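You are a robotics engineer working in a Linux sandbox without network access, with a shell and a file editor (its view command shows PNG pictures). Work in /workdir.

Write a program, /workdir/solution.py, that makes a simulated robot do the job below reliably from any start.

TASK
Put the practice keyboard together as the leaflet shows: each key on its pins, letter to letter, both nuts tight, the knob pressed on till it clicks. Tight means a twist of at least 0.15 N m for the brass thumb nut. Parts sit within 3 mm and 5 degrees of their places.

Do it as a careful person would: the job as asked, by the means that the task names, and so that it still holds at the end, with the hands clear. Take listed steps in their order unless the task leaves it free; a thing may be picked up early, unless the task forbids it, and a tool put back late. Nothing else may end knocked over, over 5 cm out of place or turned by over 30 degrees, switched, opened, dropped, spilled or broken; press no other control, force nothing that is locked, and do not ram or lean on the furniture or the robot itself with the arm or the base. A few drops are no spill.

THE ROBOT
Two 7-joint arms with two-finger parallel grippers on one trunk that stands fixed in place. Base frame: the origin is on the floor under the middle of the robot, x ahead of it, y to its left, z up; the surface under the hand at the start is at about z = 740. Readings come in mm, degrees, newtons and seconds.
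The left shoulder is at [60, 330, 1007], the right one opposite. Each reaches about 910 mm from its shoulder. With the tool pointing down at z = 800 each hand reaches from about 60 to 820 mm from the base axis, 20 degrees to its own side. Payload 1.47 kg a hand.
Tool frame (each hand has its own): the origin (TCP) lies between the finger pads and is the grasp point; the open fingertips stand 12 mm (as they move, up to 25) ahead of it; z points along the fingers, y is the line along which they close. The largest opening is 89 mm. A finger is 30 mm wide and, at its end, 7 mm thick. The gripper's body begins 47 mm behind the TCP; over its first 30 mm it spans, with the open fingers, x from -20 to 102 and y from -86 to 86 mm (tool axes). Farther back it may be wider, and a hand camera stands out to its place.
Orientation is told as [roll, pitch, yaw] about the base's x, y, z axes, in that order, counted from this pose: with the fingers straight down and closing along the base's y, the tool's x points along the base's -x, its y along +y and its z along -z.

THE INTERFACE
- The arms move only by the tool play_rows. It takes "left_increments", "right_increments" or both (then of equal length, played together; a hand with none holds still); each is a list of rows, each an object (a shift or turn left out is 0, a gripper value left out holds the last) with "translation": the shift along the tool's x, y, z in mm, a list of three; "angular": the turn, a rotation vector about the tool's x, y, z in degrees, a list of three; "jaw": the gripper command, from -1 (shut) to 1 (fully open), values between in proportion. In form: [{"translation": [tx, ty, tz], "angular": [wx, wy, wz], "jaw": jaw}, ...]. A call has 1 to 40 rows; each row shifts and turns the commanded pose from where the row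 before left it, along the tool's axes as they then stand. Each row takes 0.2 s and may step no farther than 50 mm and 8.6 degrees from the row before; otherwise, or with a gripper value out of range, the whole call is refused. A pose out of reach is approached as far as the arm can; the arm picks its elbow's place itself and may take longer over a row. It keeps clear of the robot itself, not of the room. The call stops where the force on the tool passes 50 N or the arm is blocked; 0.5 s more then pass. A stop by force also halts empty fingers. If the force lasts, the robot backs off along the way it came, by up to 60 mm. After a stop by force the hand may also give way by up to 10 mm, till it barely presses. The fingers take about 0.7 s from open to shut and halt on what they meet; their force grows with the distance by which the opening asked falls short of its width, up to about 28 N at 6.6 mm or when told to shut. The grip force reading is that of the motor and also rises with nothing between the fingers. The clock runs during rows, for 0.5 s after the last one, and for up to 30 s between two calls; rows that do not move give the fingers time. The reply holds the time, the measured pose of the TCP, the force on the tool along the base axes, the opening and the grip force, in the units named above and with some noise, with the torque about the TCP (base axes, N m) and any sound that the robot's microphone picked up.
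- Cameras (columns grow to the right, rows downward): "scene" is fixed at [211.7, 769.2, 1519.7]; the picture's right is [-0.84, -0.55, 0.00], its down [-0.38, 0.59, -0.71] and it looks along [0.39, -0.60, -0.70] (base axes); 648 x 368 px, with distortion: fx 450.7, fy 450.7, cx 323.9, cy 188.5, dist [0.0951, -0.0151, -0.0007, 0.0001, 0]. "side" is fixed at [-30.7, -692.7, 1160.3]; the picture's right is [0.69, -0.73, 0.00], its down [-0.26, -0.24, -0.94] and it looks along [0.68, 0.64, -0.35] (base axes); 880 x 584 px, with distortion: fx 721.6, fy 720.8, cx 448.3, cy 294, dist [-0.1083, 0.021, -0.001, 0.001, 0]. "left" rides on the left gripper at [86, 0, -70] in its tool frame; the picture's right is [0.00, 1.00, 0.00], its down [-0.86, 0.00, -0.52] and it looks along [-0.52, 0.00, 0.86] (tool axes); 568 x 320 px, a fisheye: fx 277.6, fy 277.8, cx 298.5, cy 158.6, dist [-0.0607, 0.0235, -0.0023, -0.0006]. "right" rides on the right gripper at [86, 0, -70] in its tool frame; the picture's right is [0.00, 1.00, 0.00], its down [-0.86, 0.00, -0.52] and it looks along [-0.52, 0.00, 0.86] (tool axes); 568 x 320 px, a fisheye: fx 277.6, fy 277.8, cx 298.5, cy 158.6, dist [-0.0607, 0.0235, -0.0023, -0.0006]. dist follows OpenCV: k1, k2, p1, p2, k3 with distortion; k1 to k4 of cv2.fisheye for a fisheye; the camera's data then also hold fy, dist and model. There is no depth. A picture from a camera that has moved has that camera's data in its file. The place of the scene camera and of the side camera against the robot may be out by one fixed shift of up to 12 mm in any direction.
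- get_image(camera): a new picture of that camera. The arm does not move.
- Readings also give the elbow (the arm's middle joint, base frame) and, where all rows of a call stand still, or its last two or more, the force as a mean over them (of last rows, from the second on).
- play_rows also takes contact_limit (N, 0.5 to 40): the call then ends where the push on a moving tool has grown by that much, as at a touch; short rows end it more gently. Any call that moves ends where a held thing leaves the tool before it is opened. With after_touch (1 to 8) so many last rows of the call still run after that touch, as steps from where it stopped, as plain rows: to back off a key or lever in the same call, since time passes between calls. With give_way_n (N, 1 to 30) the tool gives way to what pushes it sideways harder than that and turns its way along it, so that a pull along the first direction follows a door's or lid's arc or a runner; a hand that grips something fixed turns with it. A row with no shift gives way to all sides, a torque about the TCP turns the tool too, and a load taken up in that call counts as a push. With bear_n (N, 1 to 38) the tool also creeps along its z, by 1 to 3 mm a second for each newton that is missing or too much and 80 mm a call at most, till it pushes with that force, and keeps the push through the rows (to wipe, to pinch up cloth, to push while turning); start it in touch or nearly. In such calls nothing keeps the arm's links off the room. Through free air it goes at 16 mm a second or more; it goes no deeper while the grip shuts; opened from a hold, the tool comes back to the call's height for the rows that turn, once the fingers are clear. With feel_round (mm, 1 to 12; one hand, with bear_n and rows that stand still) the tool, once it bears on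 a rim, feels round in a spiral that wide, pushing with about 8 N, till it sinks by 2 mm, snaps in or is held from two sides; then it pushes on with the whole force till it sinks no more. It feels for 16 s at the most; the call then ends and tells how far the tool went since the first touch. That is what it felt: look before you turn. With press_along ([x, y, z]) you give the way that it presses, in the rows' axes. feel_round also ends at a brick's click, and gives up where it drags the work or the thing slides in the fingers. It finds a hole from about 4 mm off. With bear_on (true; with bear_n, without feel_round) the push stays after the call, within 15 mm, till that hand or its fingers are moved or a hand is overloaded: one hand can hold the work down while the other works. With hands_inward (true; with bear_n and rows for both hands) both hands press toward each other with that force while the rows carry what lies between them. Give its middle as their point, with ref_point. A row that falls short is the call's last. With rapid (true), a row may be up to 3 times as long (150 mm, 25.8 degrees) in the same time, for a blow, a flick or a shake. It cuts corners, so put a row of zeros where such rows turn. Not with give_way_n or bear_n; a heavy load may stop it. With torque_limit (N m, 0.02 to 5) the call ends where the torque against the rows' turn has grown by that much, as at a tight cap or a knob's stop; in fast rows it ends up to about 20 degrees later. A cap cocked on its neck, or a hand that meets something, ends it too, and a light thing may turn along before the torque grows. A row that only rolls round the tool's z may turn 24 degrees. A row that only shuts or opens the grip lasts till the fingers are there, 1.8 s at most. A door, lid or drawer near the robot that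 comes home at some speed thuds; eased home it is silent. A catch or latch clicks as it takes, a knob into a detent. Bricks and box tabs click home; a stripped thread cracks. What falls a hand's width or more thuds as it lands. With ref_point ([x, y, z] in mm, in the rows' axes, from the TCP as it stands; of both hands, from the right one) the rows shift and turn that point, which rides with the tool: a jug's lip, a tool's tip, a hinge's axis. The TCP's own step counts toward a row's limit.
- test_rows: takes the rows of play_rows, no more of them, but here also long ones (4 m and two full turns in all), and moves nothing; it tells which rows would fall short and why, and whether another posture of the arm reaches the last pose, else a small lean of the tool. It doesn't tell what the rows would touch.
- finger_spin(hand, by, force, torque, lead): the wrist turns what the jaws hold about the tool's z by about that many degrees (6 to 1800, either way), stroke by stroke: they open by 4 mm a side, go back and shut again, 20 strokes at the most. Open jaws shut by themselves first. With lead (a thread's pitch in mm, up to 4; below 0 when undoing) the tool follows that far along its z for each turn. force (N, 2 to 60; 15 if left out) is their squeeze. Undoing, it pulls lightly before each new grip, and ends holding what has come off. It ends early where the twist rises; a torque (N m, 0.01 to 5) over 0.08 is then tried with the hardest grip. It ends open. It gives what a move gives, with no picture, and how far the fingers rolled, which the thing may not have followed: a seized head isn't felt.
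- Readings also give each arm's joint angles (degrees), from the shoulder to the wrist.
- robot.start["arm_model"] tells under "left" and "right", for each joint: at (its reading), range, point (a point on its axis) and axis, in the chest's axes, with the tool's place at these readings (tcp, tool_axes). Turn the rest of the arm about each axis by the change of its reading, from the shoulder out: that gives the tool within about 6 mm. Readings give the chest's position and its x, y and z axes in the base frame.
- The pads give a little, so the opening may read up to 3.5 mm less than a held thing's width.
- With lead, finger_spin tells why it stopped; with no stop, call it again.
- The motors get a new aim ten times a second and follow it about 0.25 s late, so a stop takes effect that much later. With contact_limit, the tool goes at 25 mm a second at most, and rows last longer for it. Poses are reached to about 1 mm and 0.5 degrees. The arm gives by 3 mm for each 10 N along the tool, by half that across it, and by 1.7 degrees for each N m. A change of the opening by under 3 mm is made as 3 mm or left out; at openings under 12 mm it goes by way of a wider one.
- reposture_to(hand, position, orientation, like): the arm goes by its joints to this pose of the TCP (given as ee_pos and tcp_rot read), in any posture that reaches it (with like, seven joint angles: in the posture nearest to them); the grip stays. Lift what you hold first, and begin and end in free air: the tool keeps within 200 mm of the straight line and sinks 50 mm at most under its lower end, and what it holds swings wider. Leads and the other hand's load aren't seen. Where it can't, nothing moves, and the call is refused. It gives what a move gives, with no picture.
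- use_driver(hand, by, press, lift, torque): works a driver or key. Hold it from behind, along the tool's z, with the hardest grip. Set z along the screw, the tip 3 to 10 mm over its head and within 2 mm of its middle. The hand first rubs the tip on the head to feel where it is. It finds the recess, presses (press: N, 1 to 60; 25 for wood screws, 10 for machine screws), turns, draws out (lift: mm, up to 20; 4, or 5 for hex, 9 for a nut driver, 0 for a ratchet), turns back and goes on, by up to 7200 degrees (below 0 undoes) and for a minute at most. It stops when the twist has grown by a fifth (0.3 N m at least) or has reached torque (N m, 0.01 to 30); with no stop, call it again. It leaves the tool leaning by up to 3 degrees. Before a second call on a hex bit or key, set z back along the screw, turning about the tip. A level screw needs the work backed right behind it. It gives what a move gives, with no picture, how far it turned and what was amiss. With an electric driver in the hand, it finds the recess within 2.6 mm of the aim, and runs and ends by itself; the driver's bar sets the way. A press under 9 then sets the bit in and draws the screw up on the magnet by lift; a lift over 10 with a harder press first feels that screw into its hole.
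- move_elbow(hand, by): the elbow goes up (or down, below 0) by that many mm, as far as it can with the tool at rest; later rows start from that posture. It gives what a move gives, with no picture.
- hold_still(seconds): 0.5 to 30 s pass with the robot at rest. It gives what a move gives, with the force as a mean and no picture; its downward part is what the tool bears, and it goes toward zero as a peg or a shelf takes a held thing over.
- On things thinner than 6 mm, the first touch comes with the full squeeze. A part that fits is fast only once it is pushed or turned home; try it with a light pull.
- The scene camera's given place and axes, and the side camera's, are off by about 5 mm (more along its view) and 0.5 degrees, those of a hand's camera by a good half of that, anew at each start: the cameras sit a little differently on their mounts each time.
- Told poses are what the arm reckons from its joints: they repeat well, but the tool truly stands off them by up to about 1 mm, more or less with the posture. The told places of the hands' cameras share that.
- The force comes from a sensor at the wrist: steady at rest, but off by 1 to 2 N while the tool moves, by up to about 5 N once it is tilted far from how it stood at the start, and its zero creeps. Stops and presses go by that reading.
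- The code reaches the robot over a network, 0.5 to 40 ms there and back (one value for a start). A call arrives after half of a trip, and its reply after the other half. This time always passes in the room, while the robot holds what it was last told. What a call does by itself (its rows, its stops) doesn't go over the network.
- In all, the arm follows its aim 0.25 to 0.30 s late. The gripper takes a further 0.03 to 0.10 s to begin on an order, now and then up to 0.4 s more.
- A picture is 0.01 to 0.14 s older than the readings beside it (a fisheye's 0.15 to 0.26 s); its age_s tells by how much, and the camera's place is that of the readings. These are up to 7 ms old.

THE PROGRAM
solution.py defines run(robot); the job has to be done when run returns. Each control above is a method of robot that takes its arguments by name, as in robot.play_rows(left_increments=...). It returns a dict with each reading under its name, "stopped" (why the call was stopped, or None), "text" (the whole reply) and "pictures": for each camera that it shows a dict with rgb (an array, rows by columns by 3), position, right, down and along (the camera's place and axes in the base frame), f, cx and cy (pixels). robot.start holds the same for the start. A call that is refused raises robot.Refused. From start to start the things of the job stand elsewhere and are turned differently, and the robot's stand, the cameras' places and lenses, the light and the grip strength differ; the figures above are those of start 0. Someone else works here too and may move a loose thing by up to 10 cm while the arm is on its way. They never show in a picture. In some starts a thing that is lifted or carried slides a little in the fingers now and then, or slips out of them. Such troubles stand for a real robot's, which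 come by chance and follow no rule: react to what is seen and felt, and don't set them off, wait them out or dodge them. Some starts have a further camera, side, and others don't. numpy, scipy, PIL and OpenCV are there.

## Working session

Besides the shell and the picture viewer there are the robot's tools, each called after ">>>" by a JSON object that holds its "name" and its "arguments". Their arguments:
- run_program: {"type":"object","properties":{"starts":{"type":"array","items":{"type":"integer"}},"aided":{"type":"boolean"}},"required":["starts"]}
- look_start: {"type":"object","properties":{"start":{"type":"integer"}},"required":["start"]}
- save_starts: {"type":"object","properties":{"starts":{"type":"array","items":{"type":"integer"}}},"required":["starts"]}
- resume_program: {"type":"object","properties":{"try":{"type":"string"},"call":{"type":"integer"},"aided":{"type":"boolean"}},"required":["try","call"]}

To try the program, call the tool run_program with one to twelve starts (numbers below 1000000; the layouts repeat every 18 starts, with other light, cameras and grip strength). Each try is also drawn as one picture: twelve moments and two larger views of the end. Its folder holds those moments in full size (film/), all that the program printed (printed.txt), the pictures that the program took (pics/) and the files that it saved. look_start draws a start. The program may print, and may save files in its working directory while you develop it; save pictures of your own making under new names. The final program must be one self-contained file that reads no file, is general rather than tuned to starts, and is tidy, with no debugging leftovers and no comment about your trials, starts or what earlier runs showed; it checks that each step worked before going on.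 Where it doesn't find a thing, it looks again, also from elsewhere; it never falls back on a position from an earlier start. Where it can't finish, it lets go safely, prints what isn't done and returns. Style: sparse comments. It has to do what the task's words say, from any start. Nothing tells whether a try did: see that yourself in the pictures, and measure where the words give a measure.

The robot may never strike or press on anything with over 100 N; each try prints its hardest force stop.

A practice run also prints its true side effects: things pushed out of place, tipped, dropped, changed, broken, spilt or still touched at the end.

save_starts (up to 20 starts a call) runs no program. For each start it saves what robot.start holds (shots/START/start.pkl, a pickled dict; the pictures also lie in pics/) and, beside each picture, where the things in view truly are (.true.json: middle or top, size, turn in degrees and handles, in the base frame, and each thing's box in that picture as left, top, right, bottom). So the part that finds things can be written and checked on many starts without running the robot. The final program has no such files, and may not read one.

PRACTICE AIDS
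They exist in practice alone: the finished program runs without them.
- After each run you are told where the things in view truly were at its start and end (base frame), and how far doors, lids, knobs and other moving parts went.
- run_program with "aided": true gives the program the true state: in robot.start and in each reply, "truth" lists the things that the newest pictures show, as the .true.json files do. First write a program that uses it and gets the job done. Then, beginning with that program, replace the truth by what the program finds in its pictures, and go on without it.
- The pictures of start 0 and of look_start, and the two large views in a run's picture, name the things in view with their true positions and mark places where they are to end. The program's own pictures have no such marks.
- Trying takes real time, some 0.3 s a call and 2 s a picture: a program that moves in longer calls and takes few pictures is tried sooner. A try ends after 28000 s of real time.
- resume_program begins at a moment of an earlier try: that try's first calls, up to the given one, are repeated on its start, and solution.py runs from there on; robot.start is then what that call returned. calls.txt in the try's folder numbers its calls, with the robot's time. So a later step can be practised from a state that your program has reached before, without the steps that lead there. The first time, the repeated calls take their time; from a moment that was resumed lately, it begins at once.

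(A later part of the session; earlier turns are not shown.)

```bash
cd /workdir/dev; cat p5_job.py
```

```text
# ---------------------------------------------------------------- the job

STEPS = ([(BLACK_KEY, [(SLOT_X[slot], 0, SEAT_Z) for slot in BLACK_SLOTS])]
         + [(shape, [(LOW_C_X + index * PITCH, 0, SEAT_Z)]) for index, shape in enumerate(WHITE_KEYS)]
         + [(PANEL, [(*np.mean(STUDS, 0), DECK_Z)]), (NUT, [(*stud, DECK_Z + 12) for stud in STUDS]), (KNOB, [(*SHAFT, DECK_Z)])])
SWEEPS = {"left": ((-50, -190), (-80, 170), (-330, 250), (-380, 110), (-370, -30), (-340, -170)),
          "right": ((290, 250), (320, 110), (320, -30), (280, -170))}
TWIST = 0.22
SLIDE = 6.0

# Offsets from a seat (x, y, yaw) that are tried in turn till a part goes down.
KEY_TRIES = ((0, -0.25, 0), (0, -0.9, 0), (0.8, -0.3, 0), (-0.8, -0.3, 0), (0, 0.6, 0), (0, -0.3, 0.7), (0, -0.3, -0.7), (0, -1.8, 0))
PANEL_TRIES = ((0, 0, 0), (1.1, 0, 0), (-1.1, 0, 0), (0, 1, 0), (0, -1, 0), (0, 0, 0.45), (0, 0, -0.45), (2.3, 0, 0), (-2.3, 0, 0))
ROUND_TRIES = ((0, 0, 0), *((x, y, 0) for radius in (1.6, 3.2) for x, y, _ in circle((0, 0, 0), radius, 5)))


class Job:
    def __init__(self, robot):
        self.arms = [Arm(robot, "left"), Arm(robot, "right")]
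        self.arm, self.base, self.held, self.focus = self.arms[0], None, None, None
        self.loose, self.fitted = [], []
        self.room = np.full(Chart.size, 99.0)

    # -- moving about

    def relief(self, without=None):
        return Relief([Part(BASE, self.base)] + [part for part in self.fitted + self.loose if part is not without], self.room)

    def park(self, arm):
        if not arm.parked:
            self.arm, goal = arm, tool((320, 340 * arm.side, 1090), 28 * arm.side)
            if self.base is None:
                arm.move(raised(arm.aim, max(0, 1120 - arm.aim[2, 3]) * (abs(arm.aim[1, 3]) > 380)), goal)
            else:
                self.travel(goal)
            arm.parked = True

    def use(self, arm):
        for other in self.arms:
            if other is not arm:
                self.park(other)
        self.arm, arm.parked = arm, False
        return arm

    def travel(self, goal, opening=None):
        """Goes up, across and down to a pose by the way that keeps best clear of everything."""
        arm, part = self.arm, self.held
        points = hand_points(max(opening or 0, arm.opening))
        if part:
            points = np.vstack([points, apply(inverse(part.hold), part.shape.edges.points[::2] - SLIDE * UP)])
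        relief, hub, routes = self.relief(), self.base[:2, 3] - (110, 0), []
        for height, pulls in itertools.product((20, 44, 68, 90, 130), ((0, 0), (0.4, 0), (0, 0.4), (0.4, 0.4), (0.9, 0.9))):
            ends = [raised(pose, max(0, TABLE + height - apply(pose, points)[:, 2].min())) for pose in (arm.aim, goal)]
            inner = [shifted(pose, (*(pull * (hub - pose[:2, 3])), 0)) for pose, pull in zip(ends, pulls) if pull]
            across = [arm.within_reach(pose, 4) for pose in [ends[0]] + inner + [ends[1]]]
            poses = arm.path(across)
            risen = np.array(poses[len(arm.path(across[:1])) - 1:])
            crowding = relief.crowding(carry(risen, points)) + 300 * (np.abs(arm.winding(risen) - 180) > 176)
            routes.append((crowding.max() + crowding.mean() + len(poses) / 2 + height / 10, across))
        cost, across = min(routes, key=lambda route: route[0])
        if cost > 100: log('travel', arm.name, round(cost), len(across), goal[:3, 3])  #dev
        goals = [arm.aim] + across + [goal]
        goals = [b for a, b in zip(goals, goals[1:]) if not np.allclose(a, b, atol=1e-3)]
        arm.move(*goals or [goal], opening=opening)
        arm.lift_elbow()

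    # -- looking

    def set_up(self):
        """Calibrates each hand's camera on the base and looks the table over."""
        views = []
        for arm in self.arms:
            self.use(arm)
            views += [self.calibrate()] + self.sweep()
        chart = self.take_stock(views)
        self.room = room_on(chart.bare, chart.cover, self.loose + [Part(BASE, self.base)])
        if self.missing():
            self.take_stock(views + self.sweep_all((50, -70), 35))

    def calibrate(self):
        arm = self.arm
        for x, y in ((570, 90), (620, 150), (520, 0), (620, -100), (520, 280)):
            arm.move(arm.eye_on((x, y, TABLE + FLOOR_Z), 290, 0), opening=89)
            views = [arm.look()]
            fits = [locate_base(views[0])]
            if fits[0] is None:
                continue
            for back, distance, yaw, pitch in ((-60, 165, 0, -5), (-70, 220, 90, 0)):
                arm.move(arm.eye_on(apply(fits[0].pose, (22, back, FLOOR_Z)), distance, yaw * arm.side, pitch))
                views.append(arm.look())
                fits.append(locate_base(views[-1]))
            if all(fits):
                fit = calibrate(views, fits)
                log('cal', fit.x[:10], fit.pose[:3, 3], round(yaw_of(fit.pose), 2), round(fit.share(), 2))  #dev
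                if fit.share() > 0.7:
                    arm.mount, self.base = fit.mount, fit.pose
                    views[0].pose = nudged(views[0].told, arm.mount)
                    return views[0]
        raise Trouble("the keyboard's base was not found")

    def survey(self, target, yaw=0, distance=305):
        goal = self.arm.eye_on((*target[:2], TABLE), distance, yaw * self.arm.side, 6)
        self.travel(goal, None if self.held else 89)
        return self.arm.look()

    def sweep(self, shift=(0, 0), yaw=0):
        return [self.survey(apply(self.base, (x + shift[0], y + shift[1], 0)), yaw) for x, y in SWEEPS[self.arm.name]]

    def sweep_all(self, shift=(0, 0), yaw=0):
        views = []
        for arm in sorted(self.arms, key=lambda arm: arm.parked):
            self.use(arm)
            views += self.sweep(shift, yaw)
        return views

    def stock(self):
        return {shape: len(places) - sum(part.shape is shape for part in self.fitted) for shape, places in STEPS}

    def missing(self):
        return [shape for shape, count in self.stock().items() if sum(part.shape is shape for part in self.loose) < count]

    def take_stock(self, views):
        for v in views: dump(v)  #dev
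        chart, base = Chart(views), Part(BASE, self.base)
        chart.clear_off(base)
        self.loose = find_parts(views, chart, self.stock(), [base], self.loose)
        if {NUT, KNOB} & set(self.missing()):
            self.loose = find_parts(views, chart, self.stock(), [base], self.loose + strays_on(base, self.fitted, views))
        log('parts', len(views), *[f'{p.shape.name}{p.centre[:2].round()}{p.merit:.2f}' for p in self.loose], 'MISSING' * bool(self.missing()), *[s.name for s in self.missing()])  #dev
        return chart

    def search(self, shape):
        """Looks round where things went wrong, and then everywhere, till all parts of this shape are found."""
        if self.focus is not None:
            if self.focus[1] * self.arm.side < -120:
                self.use(next(arm for arm in self.arms if arm is not self.arm))
            self.take_stock([self.survey(self.focus + (ahead, 0, 0), yaw) for ahead, yaw in ((70, 0), (-70, 0), (-30, 60))])
        for shift, yaw in (((0, 0), 0), ((50, -70), 35)):
            if shape in self.missing():
                self.take_stock(self.sweep_all(shift, yaw))
        self.focus = None

    def landmarks(self, view, base):
        """The marks on the base and on what is fitted to it, as far as they are in plain sight."""
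        outline = base_outline(True)
        for part in self.fitted:
            outline.join(part.shape.marks.only(np.isin(part.shape.marks.tags, ("dot", "stripe"))), part.place)
        points = apply(base, outline.points)
        hidden = Part(WALLS, base).hides(view, points)
        for part in self.fitted:
            hidden |= Part(part.shape, base @ frame(part.place)).hides(view, points)
        if self.held:
            hidden |= Part(self.held.shape, view.tool @ inverse(self.held.hold)).hides(view, points)
        return outline.only(~hidden)

    def sight_base(self, view, guess=None):
        """Brings the base's pose up to date from a picture; tells whether the base was there."""
        guess = self.base if guess is None else guess
        marks = self.landmarks(view, guess)
        choices = [(marks.only(marks.tags != "stripe"), 0.4)] + [(marks, 0.001)] * ("stripe" in marks.tags)
        for (marks, lift), reaches in itertools.product(choices, ((4, 3, 2, 1.5), (12, 8, 5, 3, 2, 1.5))):
            fit = fit_pose([view], marks, guess, (3, 3, lift, 0.01, 0.01, 1), reaches)
            log('base', fit.x, fit.count('dot'), fit.count('slot'), fit.count('stripe'), round(fit.share(), 2), fit.doubt[[0, 1, 5]])  #dev
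            if fit.count() > 40 and fit.share() > 0.6 and fit.doubt[5] < 0.1:
                self.base = flat(*fit.pose[:2, 3], TABLE, yaw_of(fit.pose))
                for part in self.fitted:
                    part.pose = self.base @ frame(part.place)
                return True
        return False

    def find_base(self):
        for yaw in (0, 40, 80):
            view = self.survey(apply(self.base, (0, -50, 0)), yaw, 270)
            if self.sight_base(view) or (guess := spot_base(view)) is not None and self.sight_base(view, guess):
                return
        raise Trouble("the keyboard's base was not found")

    def sight_held(self, view):
        """Corrects the held part's side and yaw from a picture; it may have slid down in the fingers."""
        part = self.held
        spread = ((0.4, 0.4, 3, 0.3, 0.5, 0.4) if part.shape is PANEL else (0.4, 0.5, 3, 0.1, 0.1, 0.01) if is_round(part.shape)
                  else (0.4, 0.4, 3, 0.5, 0.3, 0.4))
        fit = max((fit_shape([view], part.shape, raised(view.tool @ inverse(part.hold), -slide), spread, ((6, 4), (2, 1.5)))
                   for slide in (0, SLIDE / 2, SLIDE)), key=Fit.count)
        change = difference(part.hold, inverse(fit.pose) @ view.tool)
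        log('held', change, fit.count(), round(fit.share(), 2), 'dot', fit.count('dot'), self.arm.opening)  #dev
        if fit.share() < 0.3:
            raise Trouble(f"the {part.shape.name} has shifted in the fingers")
        part.hold = nudged(part.hold, change * (0, 0.6, 0, 0, 0, 0.7))

    def sits(self, view, shape, seat):
        """Whether a picture shows a part of this shape on its seat."""
        if shape is BLACK_KEY:
            top, floor, felt = (hue_of(view.sample(view.pixels(apply(seat, points)))) for points in (
                box((-2.5, 2.5), np.linspace(-18, 34, 10), (27,)), box((-8, 0, 8), (-68, -36), (-2,)), box((-8, 0, 8), (-57, -47), (0,))))
            floor, felt = np.median(floor, 0), np.median(felt, 0)
            apart = np.minimum(*(np.linalg.norm(top - hue, axis=1) for hue in (floor, felt))) / np.linalg.norm(floor - felt)
            log('seated black', np.percentile(apart, (20, 50)))  #dev
            return np.percentile(apart, 30) > 0.16
        tilt = (0.01, 0.01) if is_round(shape) else (0.2, 1.5) if shape is PANEL else (2, 0.3)
        fit = fit_shape([view], shape, seat, (0.4, 0.4, 3, *tilt, 0.3), ((6, 4), (2, 1.5)))
        apart = np.linalg.norm(apply(fit.pose, shape.corners) - apply(seat, shape.corners), axis=1).max()
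        log('seated', shape.name, fit.x, round(apart, 1), fit.count(), round(fit.share(), 2), 'dot', fit.count('dot'))  #dev
        return fit.share() > 0.5 and apart < 3.5 and (shape not in WHITE_KEYS or fit.share("dot") > 0.4)

    # -- taking and laying down

    def take(self, part, grip):
        arm, shape = self.use(grip.arm), part.shape
        self.focus = part.centre
        self.travel(arm.within_reach(backed(part.pose @ grip.before, 60)), max(60, grip.opening))
        view = arm.look()
        seen = [refound(view, other, part.pose) for other in ((NUT, KNOB) if is_round(shape) else (shape,))]
        log('take', shape.name, *[(round(p.merit, 2), difference(part.pose, p.pose)) for p in seen])  #dev
        seen = max(seen, key=merit_of)
        if seen.merit < 0.45 or seen.shape is not shape:
            self.loose.remove(part)
            raise Trouble(f"the {shape.name} is not where it was")
        moved, part.pose = difference(part.pose @ grip.before, seen.pose @ grip.before), seen.pose
        if not within(moved, 25, 15):
            self.focus = None
            raise Trouble(f"the {shape.name} lies another way")
        goal = part.pose @ grip.before
        clear = apply(part.pose, shape.corners)[:, 2].max() + 6 - apply(goal, hand_points(grip.opening))[:, 2].min()
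        arm.move(backed(goal, clear + 15), backed(goal, clear), opening=grip.opening)
        self.loose.remove(part)
        left = arm.touch(goal, 4, 4)
        if left > 3 or not within(difference(goal, arm.pose), 4, 2) or abs(arm.grip(0) - grip.width) > 2.5:
            log('missed', left, arm.opening)  #dev
            arm.grip(grip.opening)
            arm.move(backed(arm.aim, clear))
            raise Trouble(f"the fingers missed the {shape.name}")
        log('gripped', left, arm.opening, difference(goal, arm.pose))  #dev
        part.hold, part.width = nudged(grip.after, difference(goal, arm.pose) * (1, 0, 1, 0, 1, 0)), arm.opening
        self.held = part
        arm.follow([raised(arm.aim, 12)], 6)
        self.check_grip()

    def holding(self):
        if self.arm.opening > 5 and self.arm.read("finger_force") < 8:
            self.arm.rest()
        return self.arm.opening > 5 and self.arm.read("finger_force") > 8

    def check_grip(self):
        if not self.holding() or abs(self.arm.opening - self.held.width) > 3.5:
            raise Trouble(f"the {self.held.shape.name} slipped")

    def let_go(self, gap):
        self.arm.grip(self.arm.opening + gap)
        self.held = None

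    def lay(self, spot):
        arm, part = self.arm, self.held
        goal = spot @ part.hold
        self.focus = spot[:3, 3]
        self.travel(raised(goal, 16))
        left = arm.touch(raised(goal, -3), 2, 2)
        log('laid', left, arm.opening)  #dev
        if not self.holding():
            raise Trouble(f"the {part.shape.name} slipped")
        self.let_go(14)
        part.pose = spot
        self.loose.append(part)
        arm.move(backed(arm.aim, 40))

    def fetch(self, part, seats):
        grip, spot = plan_fetching(self.arms, part, seats, self.relief(part))
        if grip is None or grip.cost > Relief.CLASH:
            self.focus = part.centre
            raise Trouble(f"the {part.shape.name} cannot be taken where it lies")
        log('fetch', part.shape.name, grip.arm.name, round(grip.cost), grip.before[:3, 3], split(grip.before), spot[:3, 3], round(yaw_of(spot)))  #dev
        self.take(part, grip)
        self.lay(spot)

    def put_aside(self):
        part = self.held
        part.pose = self.arm.aim @ inverse(part.hold)
        grip = Grip(self.arm, part.hold, part.hold, part.width, part.width + 14, 0)
        self.lay(plan_staging(self.arms, part, grip, self.seats(part.shape), self.relief())[1])

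    # -- fitting

    def free_places(self, shape):
        return [place for place in dict(STEPS)[shape] if all(part.place != place for part in self.fitted)]

    def seats(self, shape):
        seats = [seat for place in self.free_places(shape) for seat in twins(shape, self.base @ frame(place))]
        return [seat for seat in seats if abs(wrap(yaw_of(seat))) < 35] if is_round(shape) else seats

    def fit(self, shape):
        """Fits one part of this shape, fetching it nearer first if need be."""
        for part, place in itertools.product(self.loose, self.free_places(shape)):
            if is_round(shape) and is_round(part.shape) and math.dist(part.centre[:2], apply(self.base, place)[:2]) < 8:
                self.loose.remove(part)
                return self.finish(shape, place)
        for attempt in range(4):
            seats = self.seats(shape)
            plans = [(part, *plan_fitting(self.arms, part, seats, self.relief(part))) for part in self.loose if part.shape is shape]
            if not plans:
                raise Trouble(f"no {shape.name} was found")
            part, grip, pose, seat = min(plans, key=lambda plan: plan[1].cost)
            log('plan', shape.name, part.centre, grip.arm.name, round(grip.cost), grip.opening)  #dev
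            if grip.cost < 150 * (1 + attempt):
                break
            self.fetch(part, seats)
        else:
            raise Trouble(f"the {shape.name} could not be brought within reach")
        part.pose, local = pose, inverse(self.base) @ seat
        place = min(self.free_places(shape), key=lambda place: math.dist(place, local[:3, 3]))
        self.take(part, grip)
        {PANEL: self.fit_panel, NUT: self.fit_nut, KNOB: self.fit_knob}.get(shape, self.fit_key)(local)
        self.note(shape, place)

    def note(self, shape, place):
        part = Part(shape, self.base @ frame(place))
        part.place = place
        self.fitted.append(part)

    def finish(self, shape, place):
        """Goes on with a nut or the knob that already stands on its post."""
        hold = fitting_hold(shape)[0]
        options = itertools.product(self.arms, (flat(*place, 90 + yaw) for yaw in (-30, 0, 30)))
        arm, local = min(options, key=lambda option: strain(option[0], self.base @ option[1] @ hold) + 20 * option[0].parked)
        self.use(arm)
        self.travel(raised(self.base @ local @ hold, 45), 40)
        self.sight_base(arm.look())
        self.focus = apply(self.base, place)
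        if shape is NUT:
            arm.settle(raised(self.base @ local @ hold, 26))
            if arm.touch(raised(arm.aim, -22), 3, 3) > 3:
                arm.follow([raised(arm.aim, 25)])
                raise Trouble("the fingers missed the nut")
            self.tighten(local)
        else:
            self.click_on(local, self.base @ local)
        self.note(shape, place)

    def hover(self, local, offset):
        """Brings the held part near its seat and looks at both; tells the seat's pose."""
        part = self.held
        self.travel(self.base @ shifted(local, offset) @ part.hold)
        view = self.arm.look()
        self.check_grip()
        if part.shape is not BLACK_KEY:
            self.sight_held(view)
        if not self.sight_base(view):
            self.find_base()
            self.travel(self.base @ shifted(local, offset) @ part.hold)
            view = self.arm.look()
        self.focus = apply(self.base, local[:3, 3])
        if part.shape is NUT:
            fit = fit_shape([view], STUD, self.base @ local, (3, 3, 0.01, 0.01, 0.01, 0.01), ((8, 5), (3, 2, 1.5)))
            log('stud', fit.x[:2], fit.count(), fit.share())  #dev
            if fit.share() > 0.55:
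                return fit.pose
        return self.base @ local

    def descend(self, goal, height):
        """Comes straight down to a pose from this height; tells how far above it something was in the way."""
        arm = self.arm
        arm.settle(raised(goal, height))
        stopped = arm.touch(raised(arm.aim, goal[2, 3] - arm.pose[2, 3]), 3, 2)
        log('down', round(arm.pose[2, 3] - goal[2, 3], 1), difference(goal, arm.pose), arm.load)  #dev
        self.check_grip()
        return arm.pose[2, 3] - goal[2, 3] if stopped else 0.0

    def lower(self, seat, height, enough, tries, drop=None):
        """Lowers the held part to a pose, or by a drop below any earlier stop; it follows a sideways push or tries offsets."""
        arm, calm = self.arm, self.arm.load
        for x, y, yaw in tries:
            goal = seat @ flat(x, y, 0, yaw) @ self.held.hold
            for _ in range(3):
                left = self.descend(goal, height)
                if left < enough:
                    return
                if drop:
                    enough = max(enough, left - drop)
                load, height = arm.load - calm, left + 3
                arm.follow([raised(arm.aim, 3)])
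                push = np.linalg.norm(load[:2])
                if push < 1.5:
                    break
                goal = frame(goal[:3, 3] + (*(0.7 * load[:2] / push), 0), turn([0, 0, np.clip(load[5], -0.3, 0.3)]) @ goal[:3, :3])
        raise Trouble(f"the {self.held.shape.name} did not go down")

    def lower_round(self, seat):
        """Sets a nut or the knob on its post: it has to sink below where it would stand on the post's top."""
        goal = seat @ self.held.hold
        left = self.descend(goal, 17)
        if left > 6.4:
            self.arm.follow([raised(self.arm.aim, 7)])
            top = self.descend(goal @ frame((0, 6, 0)), left + 7)
            self.arm.follow([raised(self.arm.aim, 3)])
            self.lower(seat, top + 3, top - 1.4, ROUND_TRIES, 1.4)

    def press(self, top, force):
        """Pushes on a point from above with the shut fingers; tells how far above it they stopped."""
        arm = self.arm
        goal = frame(top + tip_length(0) * UP, arm.aim[:3, :3])
        arm.move(raised(goal, 18), opening=0)
        arm.touch(raised(goal, -2), 3, 2)
        if force > 3:
            arm.touch(raised(arm.aim, -force / 2), force, 1)
        log('pressed', force, arm.clicked, difference(goal, arm.pose), arm.load)  #dev
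        arm.move(raised(goal, 18))

    def seen_in_place(self, shape, local, pose=None):
        """Looks, from a second side if need be, whether a part sits on its seat."""
        arm = self.arm
        arm.move(raised(arm.aim, 20))
        for yaw in (0, 35):
            if pose is None or yaw:
                pose = arm.eye_on(apply(self.base @ local, shape.middle * (1, 1, 0)), 230 if shape is PANEL else 190, yaw * arm.side)
            self.travel(pose, 80)
            view = arm.look()
            self.sight_base(view)
            if self.sits(view, shape, self.base @ local):
                return True
            log('NOT SEATED')  #dev
        return False

    def confirm(self, shape, local, pose, spots):
        """Checks a part that was let go over its pins; if it has stuck, presses it down lightly at these spots."""
        above = raised(self.arm.aim, 45)
        if not self.seen_in_place(shape, local, pose):
            for spot in spots:
                self.travel(frame(apply(self.base @ local, spot) + 60 * UP, above[:3, :3]))
                self.press(apply(self.base @ local, spot), 3)
            if not self.seen_in_place(shape, local):
                raise Trouble(f"the {shape.name} is not on its pins")

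    def fit_key(self, local):
        shape = self.held.shape
        if shape is BLACK_KEY:
            self.lower(raised(self.hover(local, (0, -26, 32)), -0.5), 26, 7, KEY_TRIES)
            self.let_go(7)
            self.confirm(shape, local, shifted(self.arm.aim, (-30, 0, 50)), [(0, 10, 27)])
        else:
            self.lower(raised(self.hover(local, (0, 0, 36)), 8.5), 26, 4, KEY_TRIES)
            self.let_go(7)
            self.confirm(shape, local, raised(self.arm.aim, 50), [(0, -46, KEY_TOP)])

    def fit_panel(self, local):
        seat = self.hover(local, (0, -30, 34))
        self.arm.move(raised(seat, 34) @ self.held.hold)
        self.lower(raised(seat, 8), 21, 4, PANEL_TRIES)
        self.let_go(10)
        self.confirm(PANEL, local, self.arm.eye_on(apply(self.base, (0, 10, DECK_Z)), 230, 0, 5), [(x, 0, 12) for x in (0, -90, 90)])

    def fit_nut(self, local):
        self.lower_round(self.hover(local, (0, 0, 27)))
        self.held = None
        self.tighten(local)

    def tighten(self, local):
        arm = self.arm
        goal = self.base @ local @ fitting_hold(NUT)[0]  #dev
        for _ in range(4):
            stopped = arm.call("finger_spin", hand=arm.name, by=1800, force=15, torque=TWIST, lead=0.8)
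            arm.resync()
            log('spun', difference(goal, arm.pose), arm.opening, stopped, arm.reply['text'].partition('fingers rolled')[2].split()[:4])  #dev
            if stopped:
                break
        arm.grip(36)
        if not (self.seen_in_place(NUT, local) and "rose to the torque" in (stopped or "")):
            raise Trouble("the nut did not come tight")

    def fit_knob(self, local):
        arm = self.arm
        seat = self.hover(local, (0, 0, 28))
        arm.clicked = False
        self.lower_round(seat)
        arm.touch(raised(arm.aim, -8), 10, 1.5)
        log('pushed', arm.clicked, difference(seat @ self.held.hold, arm.pose), arm.load)  #dev
        self.let_go(10)
        arm.move(raised(arm.aim, 30))
        self.click_on(local, seat)

    def click_on(self, local, seat):
        arm = self.arm
        for force in (20, 32, 40):
            if not arm.clicked:
                self.press(apply(seat, (0, 0, KNOB.high[2])), force)
        if not (self.seen_in_place(KNOB, local) and arm.clicked):
            raise Trouble("the knob did not click on")

    # -- the whole

    def free_hand(self):
        arm = self.arm
        arm.rest()
        arm.resync()
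        arm.unwind()
        if self.held and self.holding():
            self.put_aside()
        elif self.held:
            self.held, self.focus = None, arm.pose[:3, 3]
            arm.grip(arm.opening + 10)

    def assemble(self):
        for shape, _ in STEPS:
            if skipped(self, shape): continue  #dev
            setbacks, recovered = 0, True
            while self.free_places(shape):
                try:
                    if not recovered:
                        self.free_hand()
                        self.search(shape)
                        recovered = True
                        checkpoint(self)  #dev
                    if _NOW[0] > LIMIT: return  #dev
                    self.fit(shape)
                    checkpoint(self)  #dev
                except Trouble as trouble:
                    log('TROUBLE', trouble, self.arm.pose[:3, 3])  #dev
                    checkpoint(self)  #dev
                    setbacks, recovered = setbacks + 1, False
                    if setbacks > 4:
                        raise


def run(robot):
    job = Job(robot)
    if not restore(job):  #dev
        job.set_up()
    checkpoint(job)  #dev
    try:
        job.assemble()
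    except Trouble as trouble:
        print("Not done:", trouble)
        job.free_hand()
    for arm in sorted(job.arms, key=lambda arm: arm is not job.arm):
        job.park(arm)
```

```bash
cd /workdir; cat /tmp/f.sh; cat dev/brief.sh; cat /tmp/m.py; for s in 36 53; do echo == $s; grep -n -E "plan nut|stud|down|spun|seated nut|TROUBLE|NOT|held|take nut" runs/014_start$s/log.txt | awk -F: '{print}' | sed -n '/plan nut/,$p' | cut -c1-190 | head -70; done
```

```text
# f.sh RUN from to [grep -v pattern]
sed 's/np.float64//g; s/array//g; s/  */ /g; s/\[ /[/g' /workdir/runs/$1/log.txt | awk -v a=$2 -v b=$3 '{n=substr($1,2)+0} n>=a && n<=b' | grep -v "checkpoint\|base \[0. 0.${4:+\|$4}" | cut -c1-${W:-170}
for r in "$@"; do echo "== $r"; grep -h "TROUBLE\|missed\|NOT SEATED\|travel\|MISSING\|real\|fetch\|Trace\|NOTE" /workdir/runs/$r/log.txt | sed 's/np.float64//g; s/array//g; s/parts \([0-9]*\) .*MISSING/parts \1 MISSING/' | cut -c1-170; echo "downs: $(grep -h ' down ' /workdir/runs/$r/log.txt | grep -v TROUBLE | awk '{printf "%s ", $4}')"; grep -h "heard\|left the\|leaves" /workdir/runs/$r/mycalls.txt | sed 's/\[[^]]*\]//g' | cut -c1-220; done
import sys; sys.path.insert(0,'/workdir/dev')
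from dv import *
# usage: m.py RUN:i,j,k RUN:... [-c cols] [-s scale] [-z] (z = zoom on the fingers)
a=sys.argv[1:]; cols=3; s=1.0; z=False; ims=[]
while a:
    x=a.pop(0)
    if x=='-c': cols=int(a.pop(0))
    elif x=='-s': s=float(a.pop(0))
    elif x=='-z': z=True
    else:
        r,i=x.split(':'); V=views(r)
        for k in i.split(','):
            im=up(V[int(k)])
            if z: im=255*(np.clip(im[0:260,190:350],0,255)/255)**0.7
            im=np.ascontiguousarray(cv2.resize(im,None,fx=s,fy=s,interpolation=cv2.INTER_CUBIC))
            cv2.putText(im,f'{r[-2:]}:{k}',(4,im.shape[0]-6),0,.6,(255,255,0),2); ims.append(im)
save(tile(ims,cols))
== 36
231:[409 635] plan nut [ 772.73 -297.13  749.  ] right 41 39.7
233:[413 643] take nut (np.float64(0.69), array([ 0.01,  0.25, -0.16,  0.  , -0.  , -0.54])) (np.float64(0.53), array([-2.16,  0.15,  0.01, -0.  , -0.  , -0.32]))
237:[421 652] held [ 0.3  -0.11 -0.32  0.   -0.   -0.  ] 29 0.76 dot 0 24.0
241:[421 652] stud [-1.66 -1.03] 16 0.5517241379310345
242:[426 658] down 7.6 [-0.1  -0.13 -7.63 -0.1  -0.    0.27] [ 0.3   0.    0.2   0.02 -0.12 -0.02]
243:[432 663] down 7.9 [-0.52 -0.24 -7.93 -0.1  -0.    0.27] [-0.4   0.    0.5  -0.04 -0.12  0.  ]
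244:[438 668] down 7.6 [-0.29  0.32 -7.63  0.4   0.    0.27] [-0.4  -0.2   0.2   0.02 -0.08 -0.01]
245:[444 674] down 7.5 [ 0.2   0.61 -7.54 -0.3  -0.    0.27] [-0.8   0.3   0.5  -0.03 -0.11 -0.01]
246:[450 679] down 7.8 [-0.67  0.11 -7.83  0.   -0.2   0.27] [-0.7  -0.4   0.4   0.02 -0.11 -0.01]
247:[456 684] down 8.1 [-0.35  0.75 -8.13  0.   -0.2   0.27] [-0.2  -0.3   0.6   0.01 -0.1   0.  ]
248:[462 690] down 7.5 [-1.35  0.67 -7.53 -0.   -0.1  -0.23] [-0.3  -0.1   1.1   0.03 -0.13 -0.01]
249:[468 695] down 7.4 [ 0.26  0.54 -7.44 -0.   -0.1  -0.23] [-0.9   0.1   0.9  -0.02 -0.13 -0.01]
250:[474 700] down 7.2 [-0.4   0.38 -7.23 -0.   -0.1  -0.23] [-0.6   0.    0.9   0.02 -0.1  -0.01]
251:[480 705] down 7.0 [-0.97  0.2  -7.03  0.    0.4  -0.23] [-0.3   0.2   0.3  -0.04 -0.09 -0.02]
252:[486 710] down 8.2 [-0.55  0.1  -8.23 -0.   -0.1  -0.23] [ 0.   -0.4   0.2   0.05 -0.07 -0.01]
253:[492 715] down 8.1 [-0.48  0.37 -8.13 -0.1  -0.2  -0.23] [-0.1   0.    0.3   0.   -0.1  -0.01]
254:[498 721] down 7.2 [-0.34  0.16 -7.23 -0.1   0.3   0.27] [-0.4   0.1   0.6  -0.03 -0.16 -0.01]
255:[499 721] TROUBLE the nut did not go down [687.8 -99.7 830.9]
264:[514 744] plan nut [ 694.99 -191.91  748.91] right 4 39.7
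266:[517 748] take nut (np.float64(0.61), array([-0.61,  0.34, -0.11, -0.  , -0.  , -0.19])) (np.float64(0.44), array([-3.38, -0.01, -0.02,  0.  , -0.  , -0.42]))
269:[524 756] held [ 0.39  0.13  0.16  0.   -0.01  0.  ] 17 0.45 dot 0 23.6
273:[524 756] stud [-0.72 -0.26] 26 0.8387096774193549
274:[529 762] down 5.7 [-0.54  0.12 -5.7   0.3   0.3  -0.11] [-0.5  -0.2  -0.4   0.01 -0.14 -0.01]
275:[530 824] spun [  0.2    0.13  -1.6   -0.74   0.12 -49.71] 35.6 None [':', '1210.0', 'strokes:', '7']
276:[531 898] spun [  0.3   -0.07   0.8    0.26   0.31 136.89] 35.6 the twist at the wrist rose to the torque asked for [':', '957.0', 'strokes:', '8']
282:[537 907] seated nut [ 0.13  0.02 -0.07  0.    0.   -0.  ] 0.1 37 0.6 dot 0
284:[537 907] plan nut [ 883.4  -251.28  749.18] left 1037 39.7
288:[541 920] take nut (np.float64(0.77), array([ 2.09, -0.16, -0.07,  0.  ,  0.  ,  0.  ])) (np.float64(0.92), array([ 1.95, -0.04, -0.08, -0.  , -0.  ,  0.  ]))
289:[541 920] TROUBLE the nut is not where it was [ 842.1 -251.2  822.9]
300:[553 950] plan nut [ 884.39 -250.92  749.08] left 1037 39.7
305:[558 965] take nut (np.float64(0.75), array([ 1.34, -0.25, -0.11,  0.  ,  0.  ,  0.  ])) (np.float64(0.93), array([ 1.11,  0.03, -0.13, -0.  , -0.  ,  0.  ]))
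306:[558 965] TROUBLE the nut is not where it was [ 844.3 -250.6  821.7]
317:[570 994] plan nut [ 884.78 -250.53  749.07] left 1037 39.7
322:[574 1005] take nut (np.float64(0.77), array([ 0.88, -0.93, -0.1 ,  0.  ,  0.  ,  0.  ])) (np.float64(0.86), array([ 0.86, -0.95, -0.15, -0.  , -0.  ,  2.58]))
323:[574 1005] TROUBLE the nut is not where it was [ 838.8 -250.3  820.2]
335:[587 1034] plan nut [ 884.4  -250.79  749.04] left 1037 39.7
340:[592 1049] take nut (np.float64(0.77), array([ 0.94, -0.49, -0.22,  0.  ,  0.  ,  0.01])) (np.float64(0.92), array([ 0.89, -0.39, -0.12, -0.  , -0.  ,  0.  ]))
341:[592 1049] TROUBLE the nut is not where it was [ 843.2 -248.7  822. ]
== 53
220:[408 653] plan nut [ 596.83 -195.1   749.03] right 24 39.7
222:[412 660] take nut (np.float64(0.88), array([ 0.05,  0.45, -0.13,  0.  ,  0.  , -0.11])) (np.float64(0.54), array([-2.13,  0.45,  0.05, -0.  , -0.  ,  0.09]))
224:[416 665] TROUBLE the right arm was stopped: stopped in row 2 (right hand): the held thing left the tool; the commanded pose is now the measured one [ 597.1 -195.   781.1]
231:[427 677] plan nut [ 596.59 -195.77  748.99] right 4 39.7
233:[430 682] take nut (np.float64(0.86), array([-0.15,  0.57, -0.11,  0.  , -0.  ,  0.53])) (np.float64(0.54), array([-2.38,  0.41, -0.01,  0.  , -0.  , -0.25]))
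236:[437 690] held [ 0.32 -0.06 -0.31  0.   -0.01  0.  ] 26 0.72 dot 0 23.1
240:[437 690] stud [-0.49 -0.11] 28 0.9333333333333333
241:[441 695] down 5.6 [ 0.28 -0.3  -5.57 -0.   -0.    0.12] [-1.6   0.2  -2.4  -0.06  0.02  0.01]
242:[442 716] spun [ -0.5   -0.23  -3.5    0.38   0.52 130.21] 0.0 the grip shut on nothing [':', '310.0', 'strokes:', '2']
247:[447 723] seated nut [-0.02 -0.09 -0.54  0.   -0.   -0.  ] 0.6 2 0.03 dot 0
248:[447 723] NOT SEATED
254:[451 728] seated nut [ 0.02 -0.02  0.73  0.    0.    0.  ] 0.7 1 0.02 dot 0
255:[451 728] NOT SEATED
256:[451 728] TROUBLE the nut did not come tight [630.9 -89.3 884.1]
287:[525 817] plan nut [ 613.63 -394.19  749.11] right 10 39.7
289:[528 825] take nut (np.float64(0.79), array([-0.83,  0.14, -0.14, -0.  , -0.  ,  0.29])) (np.float64(0.55), array([-3.  ,  0.09, -0.03, -0.  , -0.  ,  0.3 ]))
292:[535 834] held [ 0.33 -0.14 -0.08 -0.   -0.01  0.  ] 33 0.89 dot 0 23.1
296:[535 834] stud [-1.1   0.28] 29 0.9666666666666667
297:[540 840] down 5.8 [-0.53  0.31 -5.77  0.2  -0.1   0.08] [ 0.5  -0.1  -0.2  -0.04  0.02  0.  ]
298:[541 901] spun [ -0.3    0.34  -1.4   -0.39   0.63 -49.72] 35.6 None [':', '1210.0', 'strokes:', '7']
299:[542 975] spun [ -0.05  -0.03   1.1    0.83   0.34 134.38] 35.6 the twist at the wrist rose to the torque asked for [':', '952.0', 'strokes:', '8']
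305:[548 984] seated nut [ 0.2   0.29 -0.1  -0.    0.   -0.  ] 0.4 51 0.82 dot 0
307:[548 984] plan nut [552.11 -70.06 788.08] left 81 39.7
310:[553 994] take nut (np.float64(0.6), array([-0.42,  1.14, -0.15, -0.  , -0.  , -0.48])) (np.float64(0.5), array([ 0.94,  1.19, -0.04,  0.  , -0.  ,  0.1 ]))
313:[560 1002] held [ 0.09 -0.05 -1.76 -0.    0.   -0.  ] 15 0.37 dot 0 23.7
317:[560 1002] stud [-1.41  0.06] 17 0.5666666666666667
318:[563 1005] down 8.9 [ 0.14  0.16 -8.93 -0.2  -0.    0.05] [-0.1   0.    0.5  -0.05 -0.04 -0.02]
319:[567 1009] down 8.8 [-0.75 -0.34 -8.83 -0.2  -0.    0.05] [ 0.    0.    0.2  -0.04 -0.03 -0.01]
320:[573 1014] down 8.9 [ 0.28  0.12 -8.93 -0.2   0.   -0.35] [-0.3   0.    0.3  -0.05 -0.08 -0.01]
321:[577 1018] down 8.8 [-0.09  0.13 -8.83 -0.2  -0.    0.15] [-0.4  -0.1   0.4  -0.03 -0.07 -0.01]
322:[581 1022] down 8.8 [-0.21 -0.12 -8.83 -0.2  -0.    0.15] [-0.4   0.1   0.6  -0.02 -0.01 -0.01]
323:[587 1027] down 8.8 [ 0.2  -0.92 -8.83  0.3  -0.   -0.45] [-0.3  -0.1   0.3  -0.02 -0.09 -0.01]
324:[591 1031] down 8.9 [-0.17 -0.18 -8.93 -0.2  -0.    0.05] [-0.1  -0.1   0.3  -0.03 -0.06 -0.01]
325:[597 1036] down 8.8 [ 0.3  -0.72 -8.83  0.3   0.1   0.05] [-0.4   0.    0.5  -0.01 -0.05 -0.01]
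326:[600 1039] down 8.7 [-0.24 -0.66 -8.73  0.3  -0.    0.05] [-0.4  -0.2   0.5  -0.01 -0.09  0.  ]
327:[604 1043] down 8.8 [-0.21 -0.19 -8.83 -0.2  -0.    0.15] [ 0.1  -0.3   0.6  -0.02 -0.04  0.  ]
328:[610 1048] down 8.9 [-0.26  0.48 -8.93 -0.2  -0.    0.05] [-0.3   0.1   0.4  -0.05 -0.06 -0.01]
329:[616 1053] down 8.6 [-0.34 -0.78 -8.63 -0.2  -0.    0.05] [-0.2  -0.1   0.7  -0.02 -0.04 -0.01]
330:[622 1058] down 8.7 [ 0.21 -0.58 -8.73 -0.2  -0.    0.05] [-0.2  -0.1   0.5  -0.03 -0.06 -0.01]
331:[623 1059] TROUBLE the nut did not go down [640.8 171.5 833.9]
339:[637 1079] plan nut [699.56 216.43 748.94] left 3 39.7
341:[640 1083] take nut (np.float64(0.66), array([-0.47,  0.07, -0.14,  0.  , -0.  , -0.29])) (np.float64(0.52), array([-2.84,  0.07,  0.01, -0.  ,  0.  ,  0.34]))
344:[647 1091] held [ 0.01  0.17 -1.4  -0.   -0.    0.  ] 13 0.33 dot 0 23.7
348:[647 1091] stud [-1.33  0.13] 20 0.6666666666666666
349:[652 1096] down 7.9 [-1.38  0.3  -7.9   0.1  -0.    0.06] [ 0.   -0.1   0.8  -0.04 -0.04 -0.01]
350:[658 1102] down 7.9 [-0.22 -0.16 -7.9   0.1  -0.   -0.44] [-0.2  -0.1   0.8  -0.02 -0.02  0.  ]
351:[661 1104] down 7.8 [-0.34  0.09 -7.8   0.1  -0.    0.06] [-0.2  -0.1   0.4  -0.03 -0.05  0.  ]
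352:[664 1108] down 7.9 [ 0.12 -0.34 -7.9   0.1  -0.    0.06] [-0.1  -0.1   0.4  -0.03 -0.05  0.  ]
353:[670 1113] down 7.8 [-0.34  0.02 -7.8  -0.4  -0.    0.06] [-0.2   0.    0.5  -0.04 -0.05  0.  ]
354:[673 1116] down 7.9 [-0.15 -0.21 -7.9   0.1  -0.    0.06] [ 0.    0.    0.6  -0.04 -0.02 -0.01]
355:[679 1121] down 7.5 [ 0.46 -0.18 -7.51 -0.4  -0.    0.06] [-0.1  -0.1   0.5  -0.02 -0.04 -0.01]
356:[685 1126] down 7.8 [-0.65  0.22 -7.8  -0.4  -0.    0.06] [-0.1   0.    0.6  -0.05 -0.03 -0.01]
357:[688 1129] down 7.6 [-0.39  0.51 -7.6   0.1  -0.    0.06] [ 0.   -0.1   0.6  -0.04 -0.02 -0.01]
358:[691 1132] down 7.6 [ 0.05 -0.52 -7.6   0.1  -0.    0.06] [ 0.   -0.2   0.7  -0.01 -0.01  0.01]
359:[697 1137] down 7.7 [ 0.08  0.2  -7.7  -0.4  -0.1   0.06] [-0.1  -0.1   0.5  -0.04 -0.03  0.  ]
360:[703 1142] down 7.7 [-0.71 -0.44 -7.7  -0.4  -0.1   0.06] [-0.1   0.1   0.7  -0.03  0.    0.  ]
361:[706 1145] down 7.6 [-0.05 -0.63 -7.6   0.1  -0.    0.06] [-0.1  -0.2   0.7  -0.01 -0.02 -0.01]
362:[707 1146] TROUBLE the nut did not go down [640.5 172.5 831. ]
370:[721 1168] plan nut [698.22 216.19 748.95] left 3 39.7
372:[724 1172] take nut (np.float64(0.69), array([-0.37, -0.1 , -0.06, -0.  , -0.  ,  0.17])) (np.float64(0.54), array([-2.72,  0.04,  0.07, -0.  ,  0.  ,  0.43]))
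375:[731 1180] held [ 0.03  0.17 -2.4  -0.   -0.   -0.  ] 15 0.38 dot 0 23.7
379:[731 1180] stud [-1.41  0.22] 19 0.6333333333333333
380:[734 1183] down 8.1 [ 0.14  0.15 -8.09  0.    0.   -0.09] [ 0.   -0.1   0.7  -0.02 -0.03  0.  ]
381:[738 1188] down 8.0 [-0.42 -0.74 -7.99  0.    0.   -0.09] [ 0.2   0.    0.7  -0.05  0.    0.01]
382:[741 1190] down 8.1 [ 0.13 -0.44 -8.09  0.    0.   -0.09] [ 0.1   0.    0.5  -0.02 -0.02  0.  ]
383:[745 1194] down 7.8 [-0.15  0.2  -7.79  0.    0.   -0.09] [-0.1   0.1   0.5  -0.03  0.01  0.  ]
384:[751 1199] down 8.0 [ 0.45  0.14 -7.99 -0.    0.    0.41] [ 0.2   0.    0.2  -0.05 -0.01  0.  ]
385:[756 1204] down 7.8 [-0.07 -0.27 -7.79  0.    0.   -0.09] [ 0.    0.1   0.6  -0.07 -0.02 -0.01]
386:[762 1209] down 8.0 [-0.02 -0.45 -7.99 -0.    0.    0.41] [-0.2   0.1   0.7  -0.04  0.    0.01]
387:[768 1214] down 7.9 [ 0.26  0.52 -7.89 -0.    0.    0.41] [ 0.2  -0.1   0.4  -0.03 -0.01 -0.01]
```

```bash
cd /workdir; grep -n "view" runs/014_start36/log.txt | awk '{print $1,$2,$4}' | tr '\n' ';' | cut -c1-1500 | tail -c 500; echo; grep -n " view " runs/014_start53/log.txt | awk '{print $1,$4}' | tr '\n' ';' | tail -c 700; ls runs/014_start53 | head -8; cat shots/0/pics/000_right.true.json | head -c 1500
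```

```text
;197:[356 560] 56;200:[363 570] 57;204:[373 582] 58;210:[376 590] 59;215:[387 608] 60;218:[394 617] 61;223:[406 632] 62;227:[409 635] 63;232:[413 643] 64;236:[421 652] 65;259:[508 736] 66;260:[511 740] 67;261:[514 744] 68;265:[517 748] 69;268:[524 756] 70;278:[537 907] 71;287:[541 920] 72;292:[546 935] 73;294:[549 942] 74;297:[553 950] 75;304:[558 965] 76;309:[563 979] 77;312:[567 988] 78;314:[570 994] 79;321:[574 1005] 80;326:[579 1018] 81;329:[583 1027] 82;332:[587 1034] 83;339:[592 1049] 84;

4 53;174:[334 54;179:[338 55;182:[346 56;186:[356 57;191:[359 58;194:[366 59;198:[376 60;204:[379 61;209:[390 62;212:[397 63;216:[408 64;221:[412 65;226:[421 66;227:[424 67;228:[427 68;232:[430 69;235:[437 70;243:[447 71;250:[451 72;258:[455 73;259:[458 74;260:[461 75;262:[464 76;263:[467 77;264:[470 78;265:[473 79;266:[477 80;267:[480 81;268:[483 82;269:[486 83;270:[489 84;271:[492 85;274:[496 86;275:[499 87;276:[502 88;277:[505 89;278:[508 90;279:[511 91;281:[516 92;282:[519 93;283:[522 94;284:[525 95;288:[528 96;291:[535 97;301:[548 98;309:[553 99;312:[560 100;334:[631 101;335:[634 102;336:[637 103;340:[640 104;343:[647 105;365:[715 106;366:[718 107;367:[721 108;371:[724 109;374:[731 110;calls.txt
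film
film.png
log.txt
mycalls.txt
pics
printed.txt
solution.py
{"time_s": 0.0, "things": [{"name": "low c piano key", "centre": [885.0, 386.0, 748.0], "size": [23.0, 150.0, 16.0], "yaw": -158.0, "tilt": 0, "foot_top_z": [740.0, 756.0], "box": [473, 251, 520, 282]}, {"name": "black piano key", "centre": [683.0, 232.0, 753.0], "size": [12.0, 101.0, 27.0], "yaw": 113.0, "tilt": 0, "foot_top_z": [740.0, 767.0], "box": [483, 205, 498, 240]}, {"name": "note d piano key", "centre": [497.0, -327.0, 748.0], "size": [23.0, 150.0, 16.0], "yaw": -81.0, "tilt": 0, "foot_top_z": [740.0, 756.0], "box": [159, 79, 211, 183]}, {"name": "black piano key", "centre": [476.0, 138.0, 753.0], "size": [12.0, 101.0, 27.0], "yaw": -36.0, "tilt": 0, "foot_top_z": [740.0, 767.0], "box": [473, 104, 507, 149]}, {"name": "note e piano key", "centre": [576.0, 349.0, 748.0], "size": [23.0, 150.0, 16.0], "yaw": -94.0, "tilt": 0, "foot_top_z": [740.0, 756.0], "box": [523, 141, 560, 206]}, {"name": "note f piano key", "centre": [768.0, -241.0, 748.0], "size": [22.0, 150.0, 16.0], "yaw": 82.0, "tilt": 0, "foot_top_z": [740.0, 756.0], "box": [252, 233, 268, 286]}, {"name": "black piano key", "centre": [684.0, -383.0, 753.0], "size": [12.0, 101.0, 27.0], "yaw": -149.0, "tilt": 0, "foot_top_z": [740.0, 767.0], "box": [162, 213, 204, 241]}, {"name": "note g piano key", "centre": [453.0, 291.0, 748.0], "size": [23.0, 150.0, 16.0], "yaw": 90.0, "tilt": 0, "foot_top_z": [740.0, 756.0], "box": [523, 73, 567, 159]}, {"name": "black piano key", "centre": [662.0, 419.0, 753.0], "size":
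```

```bash
cd /workdir; python3 /tmp/m.py -z -s 2 -c 5 014_start36:64,65,69,70,71 014_start53:70,97,99,100,104
```

```text
(no output)
```

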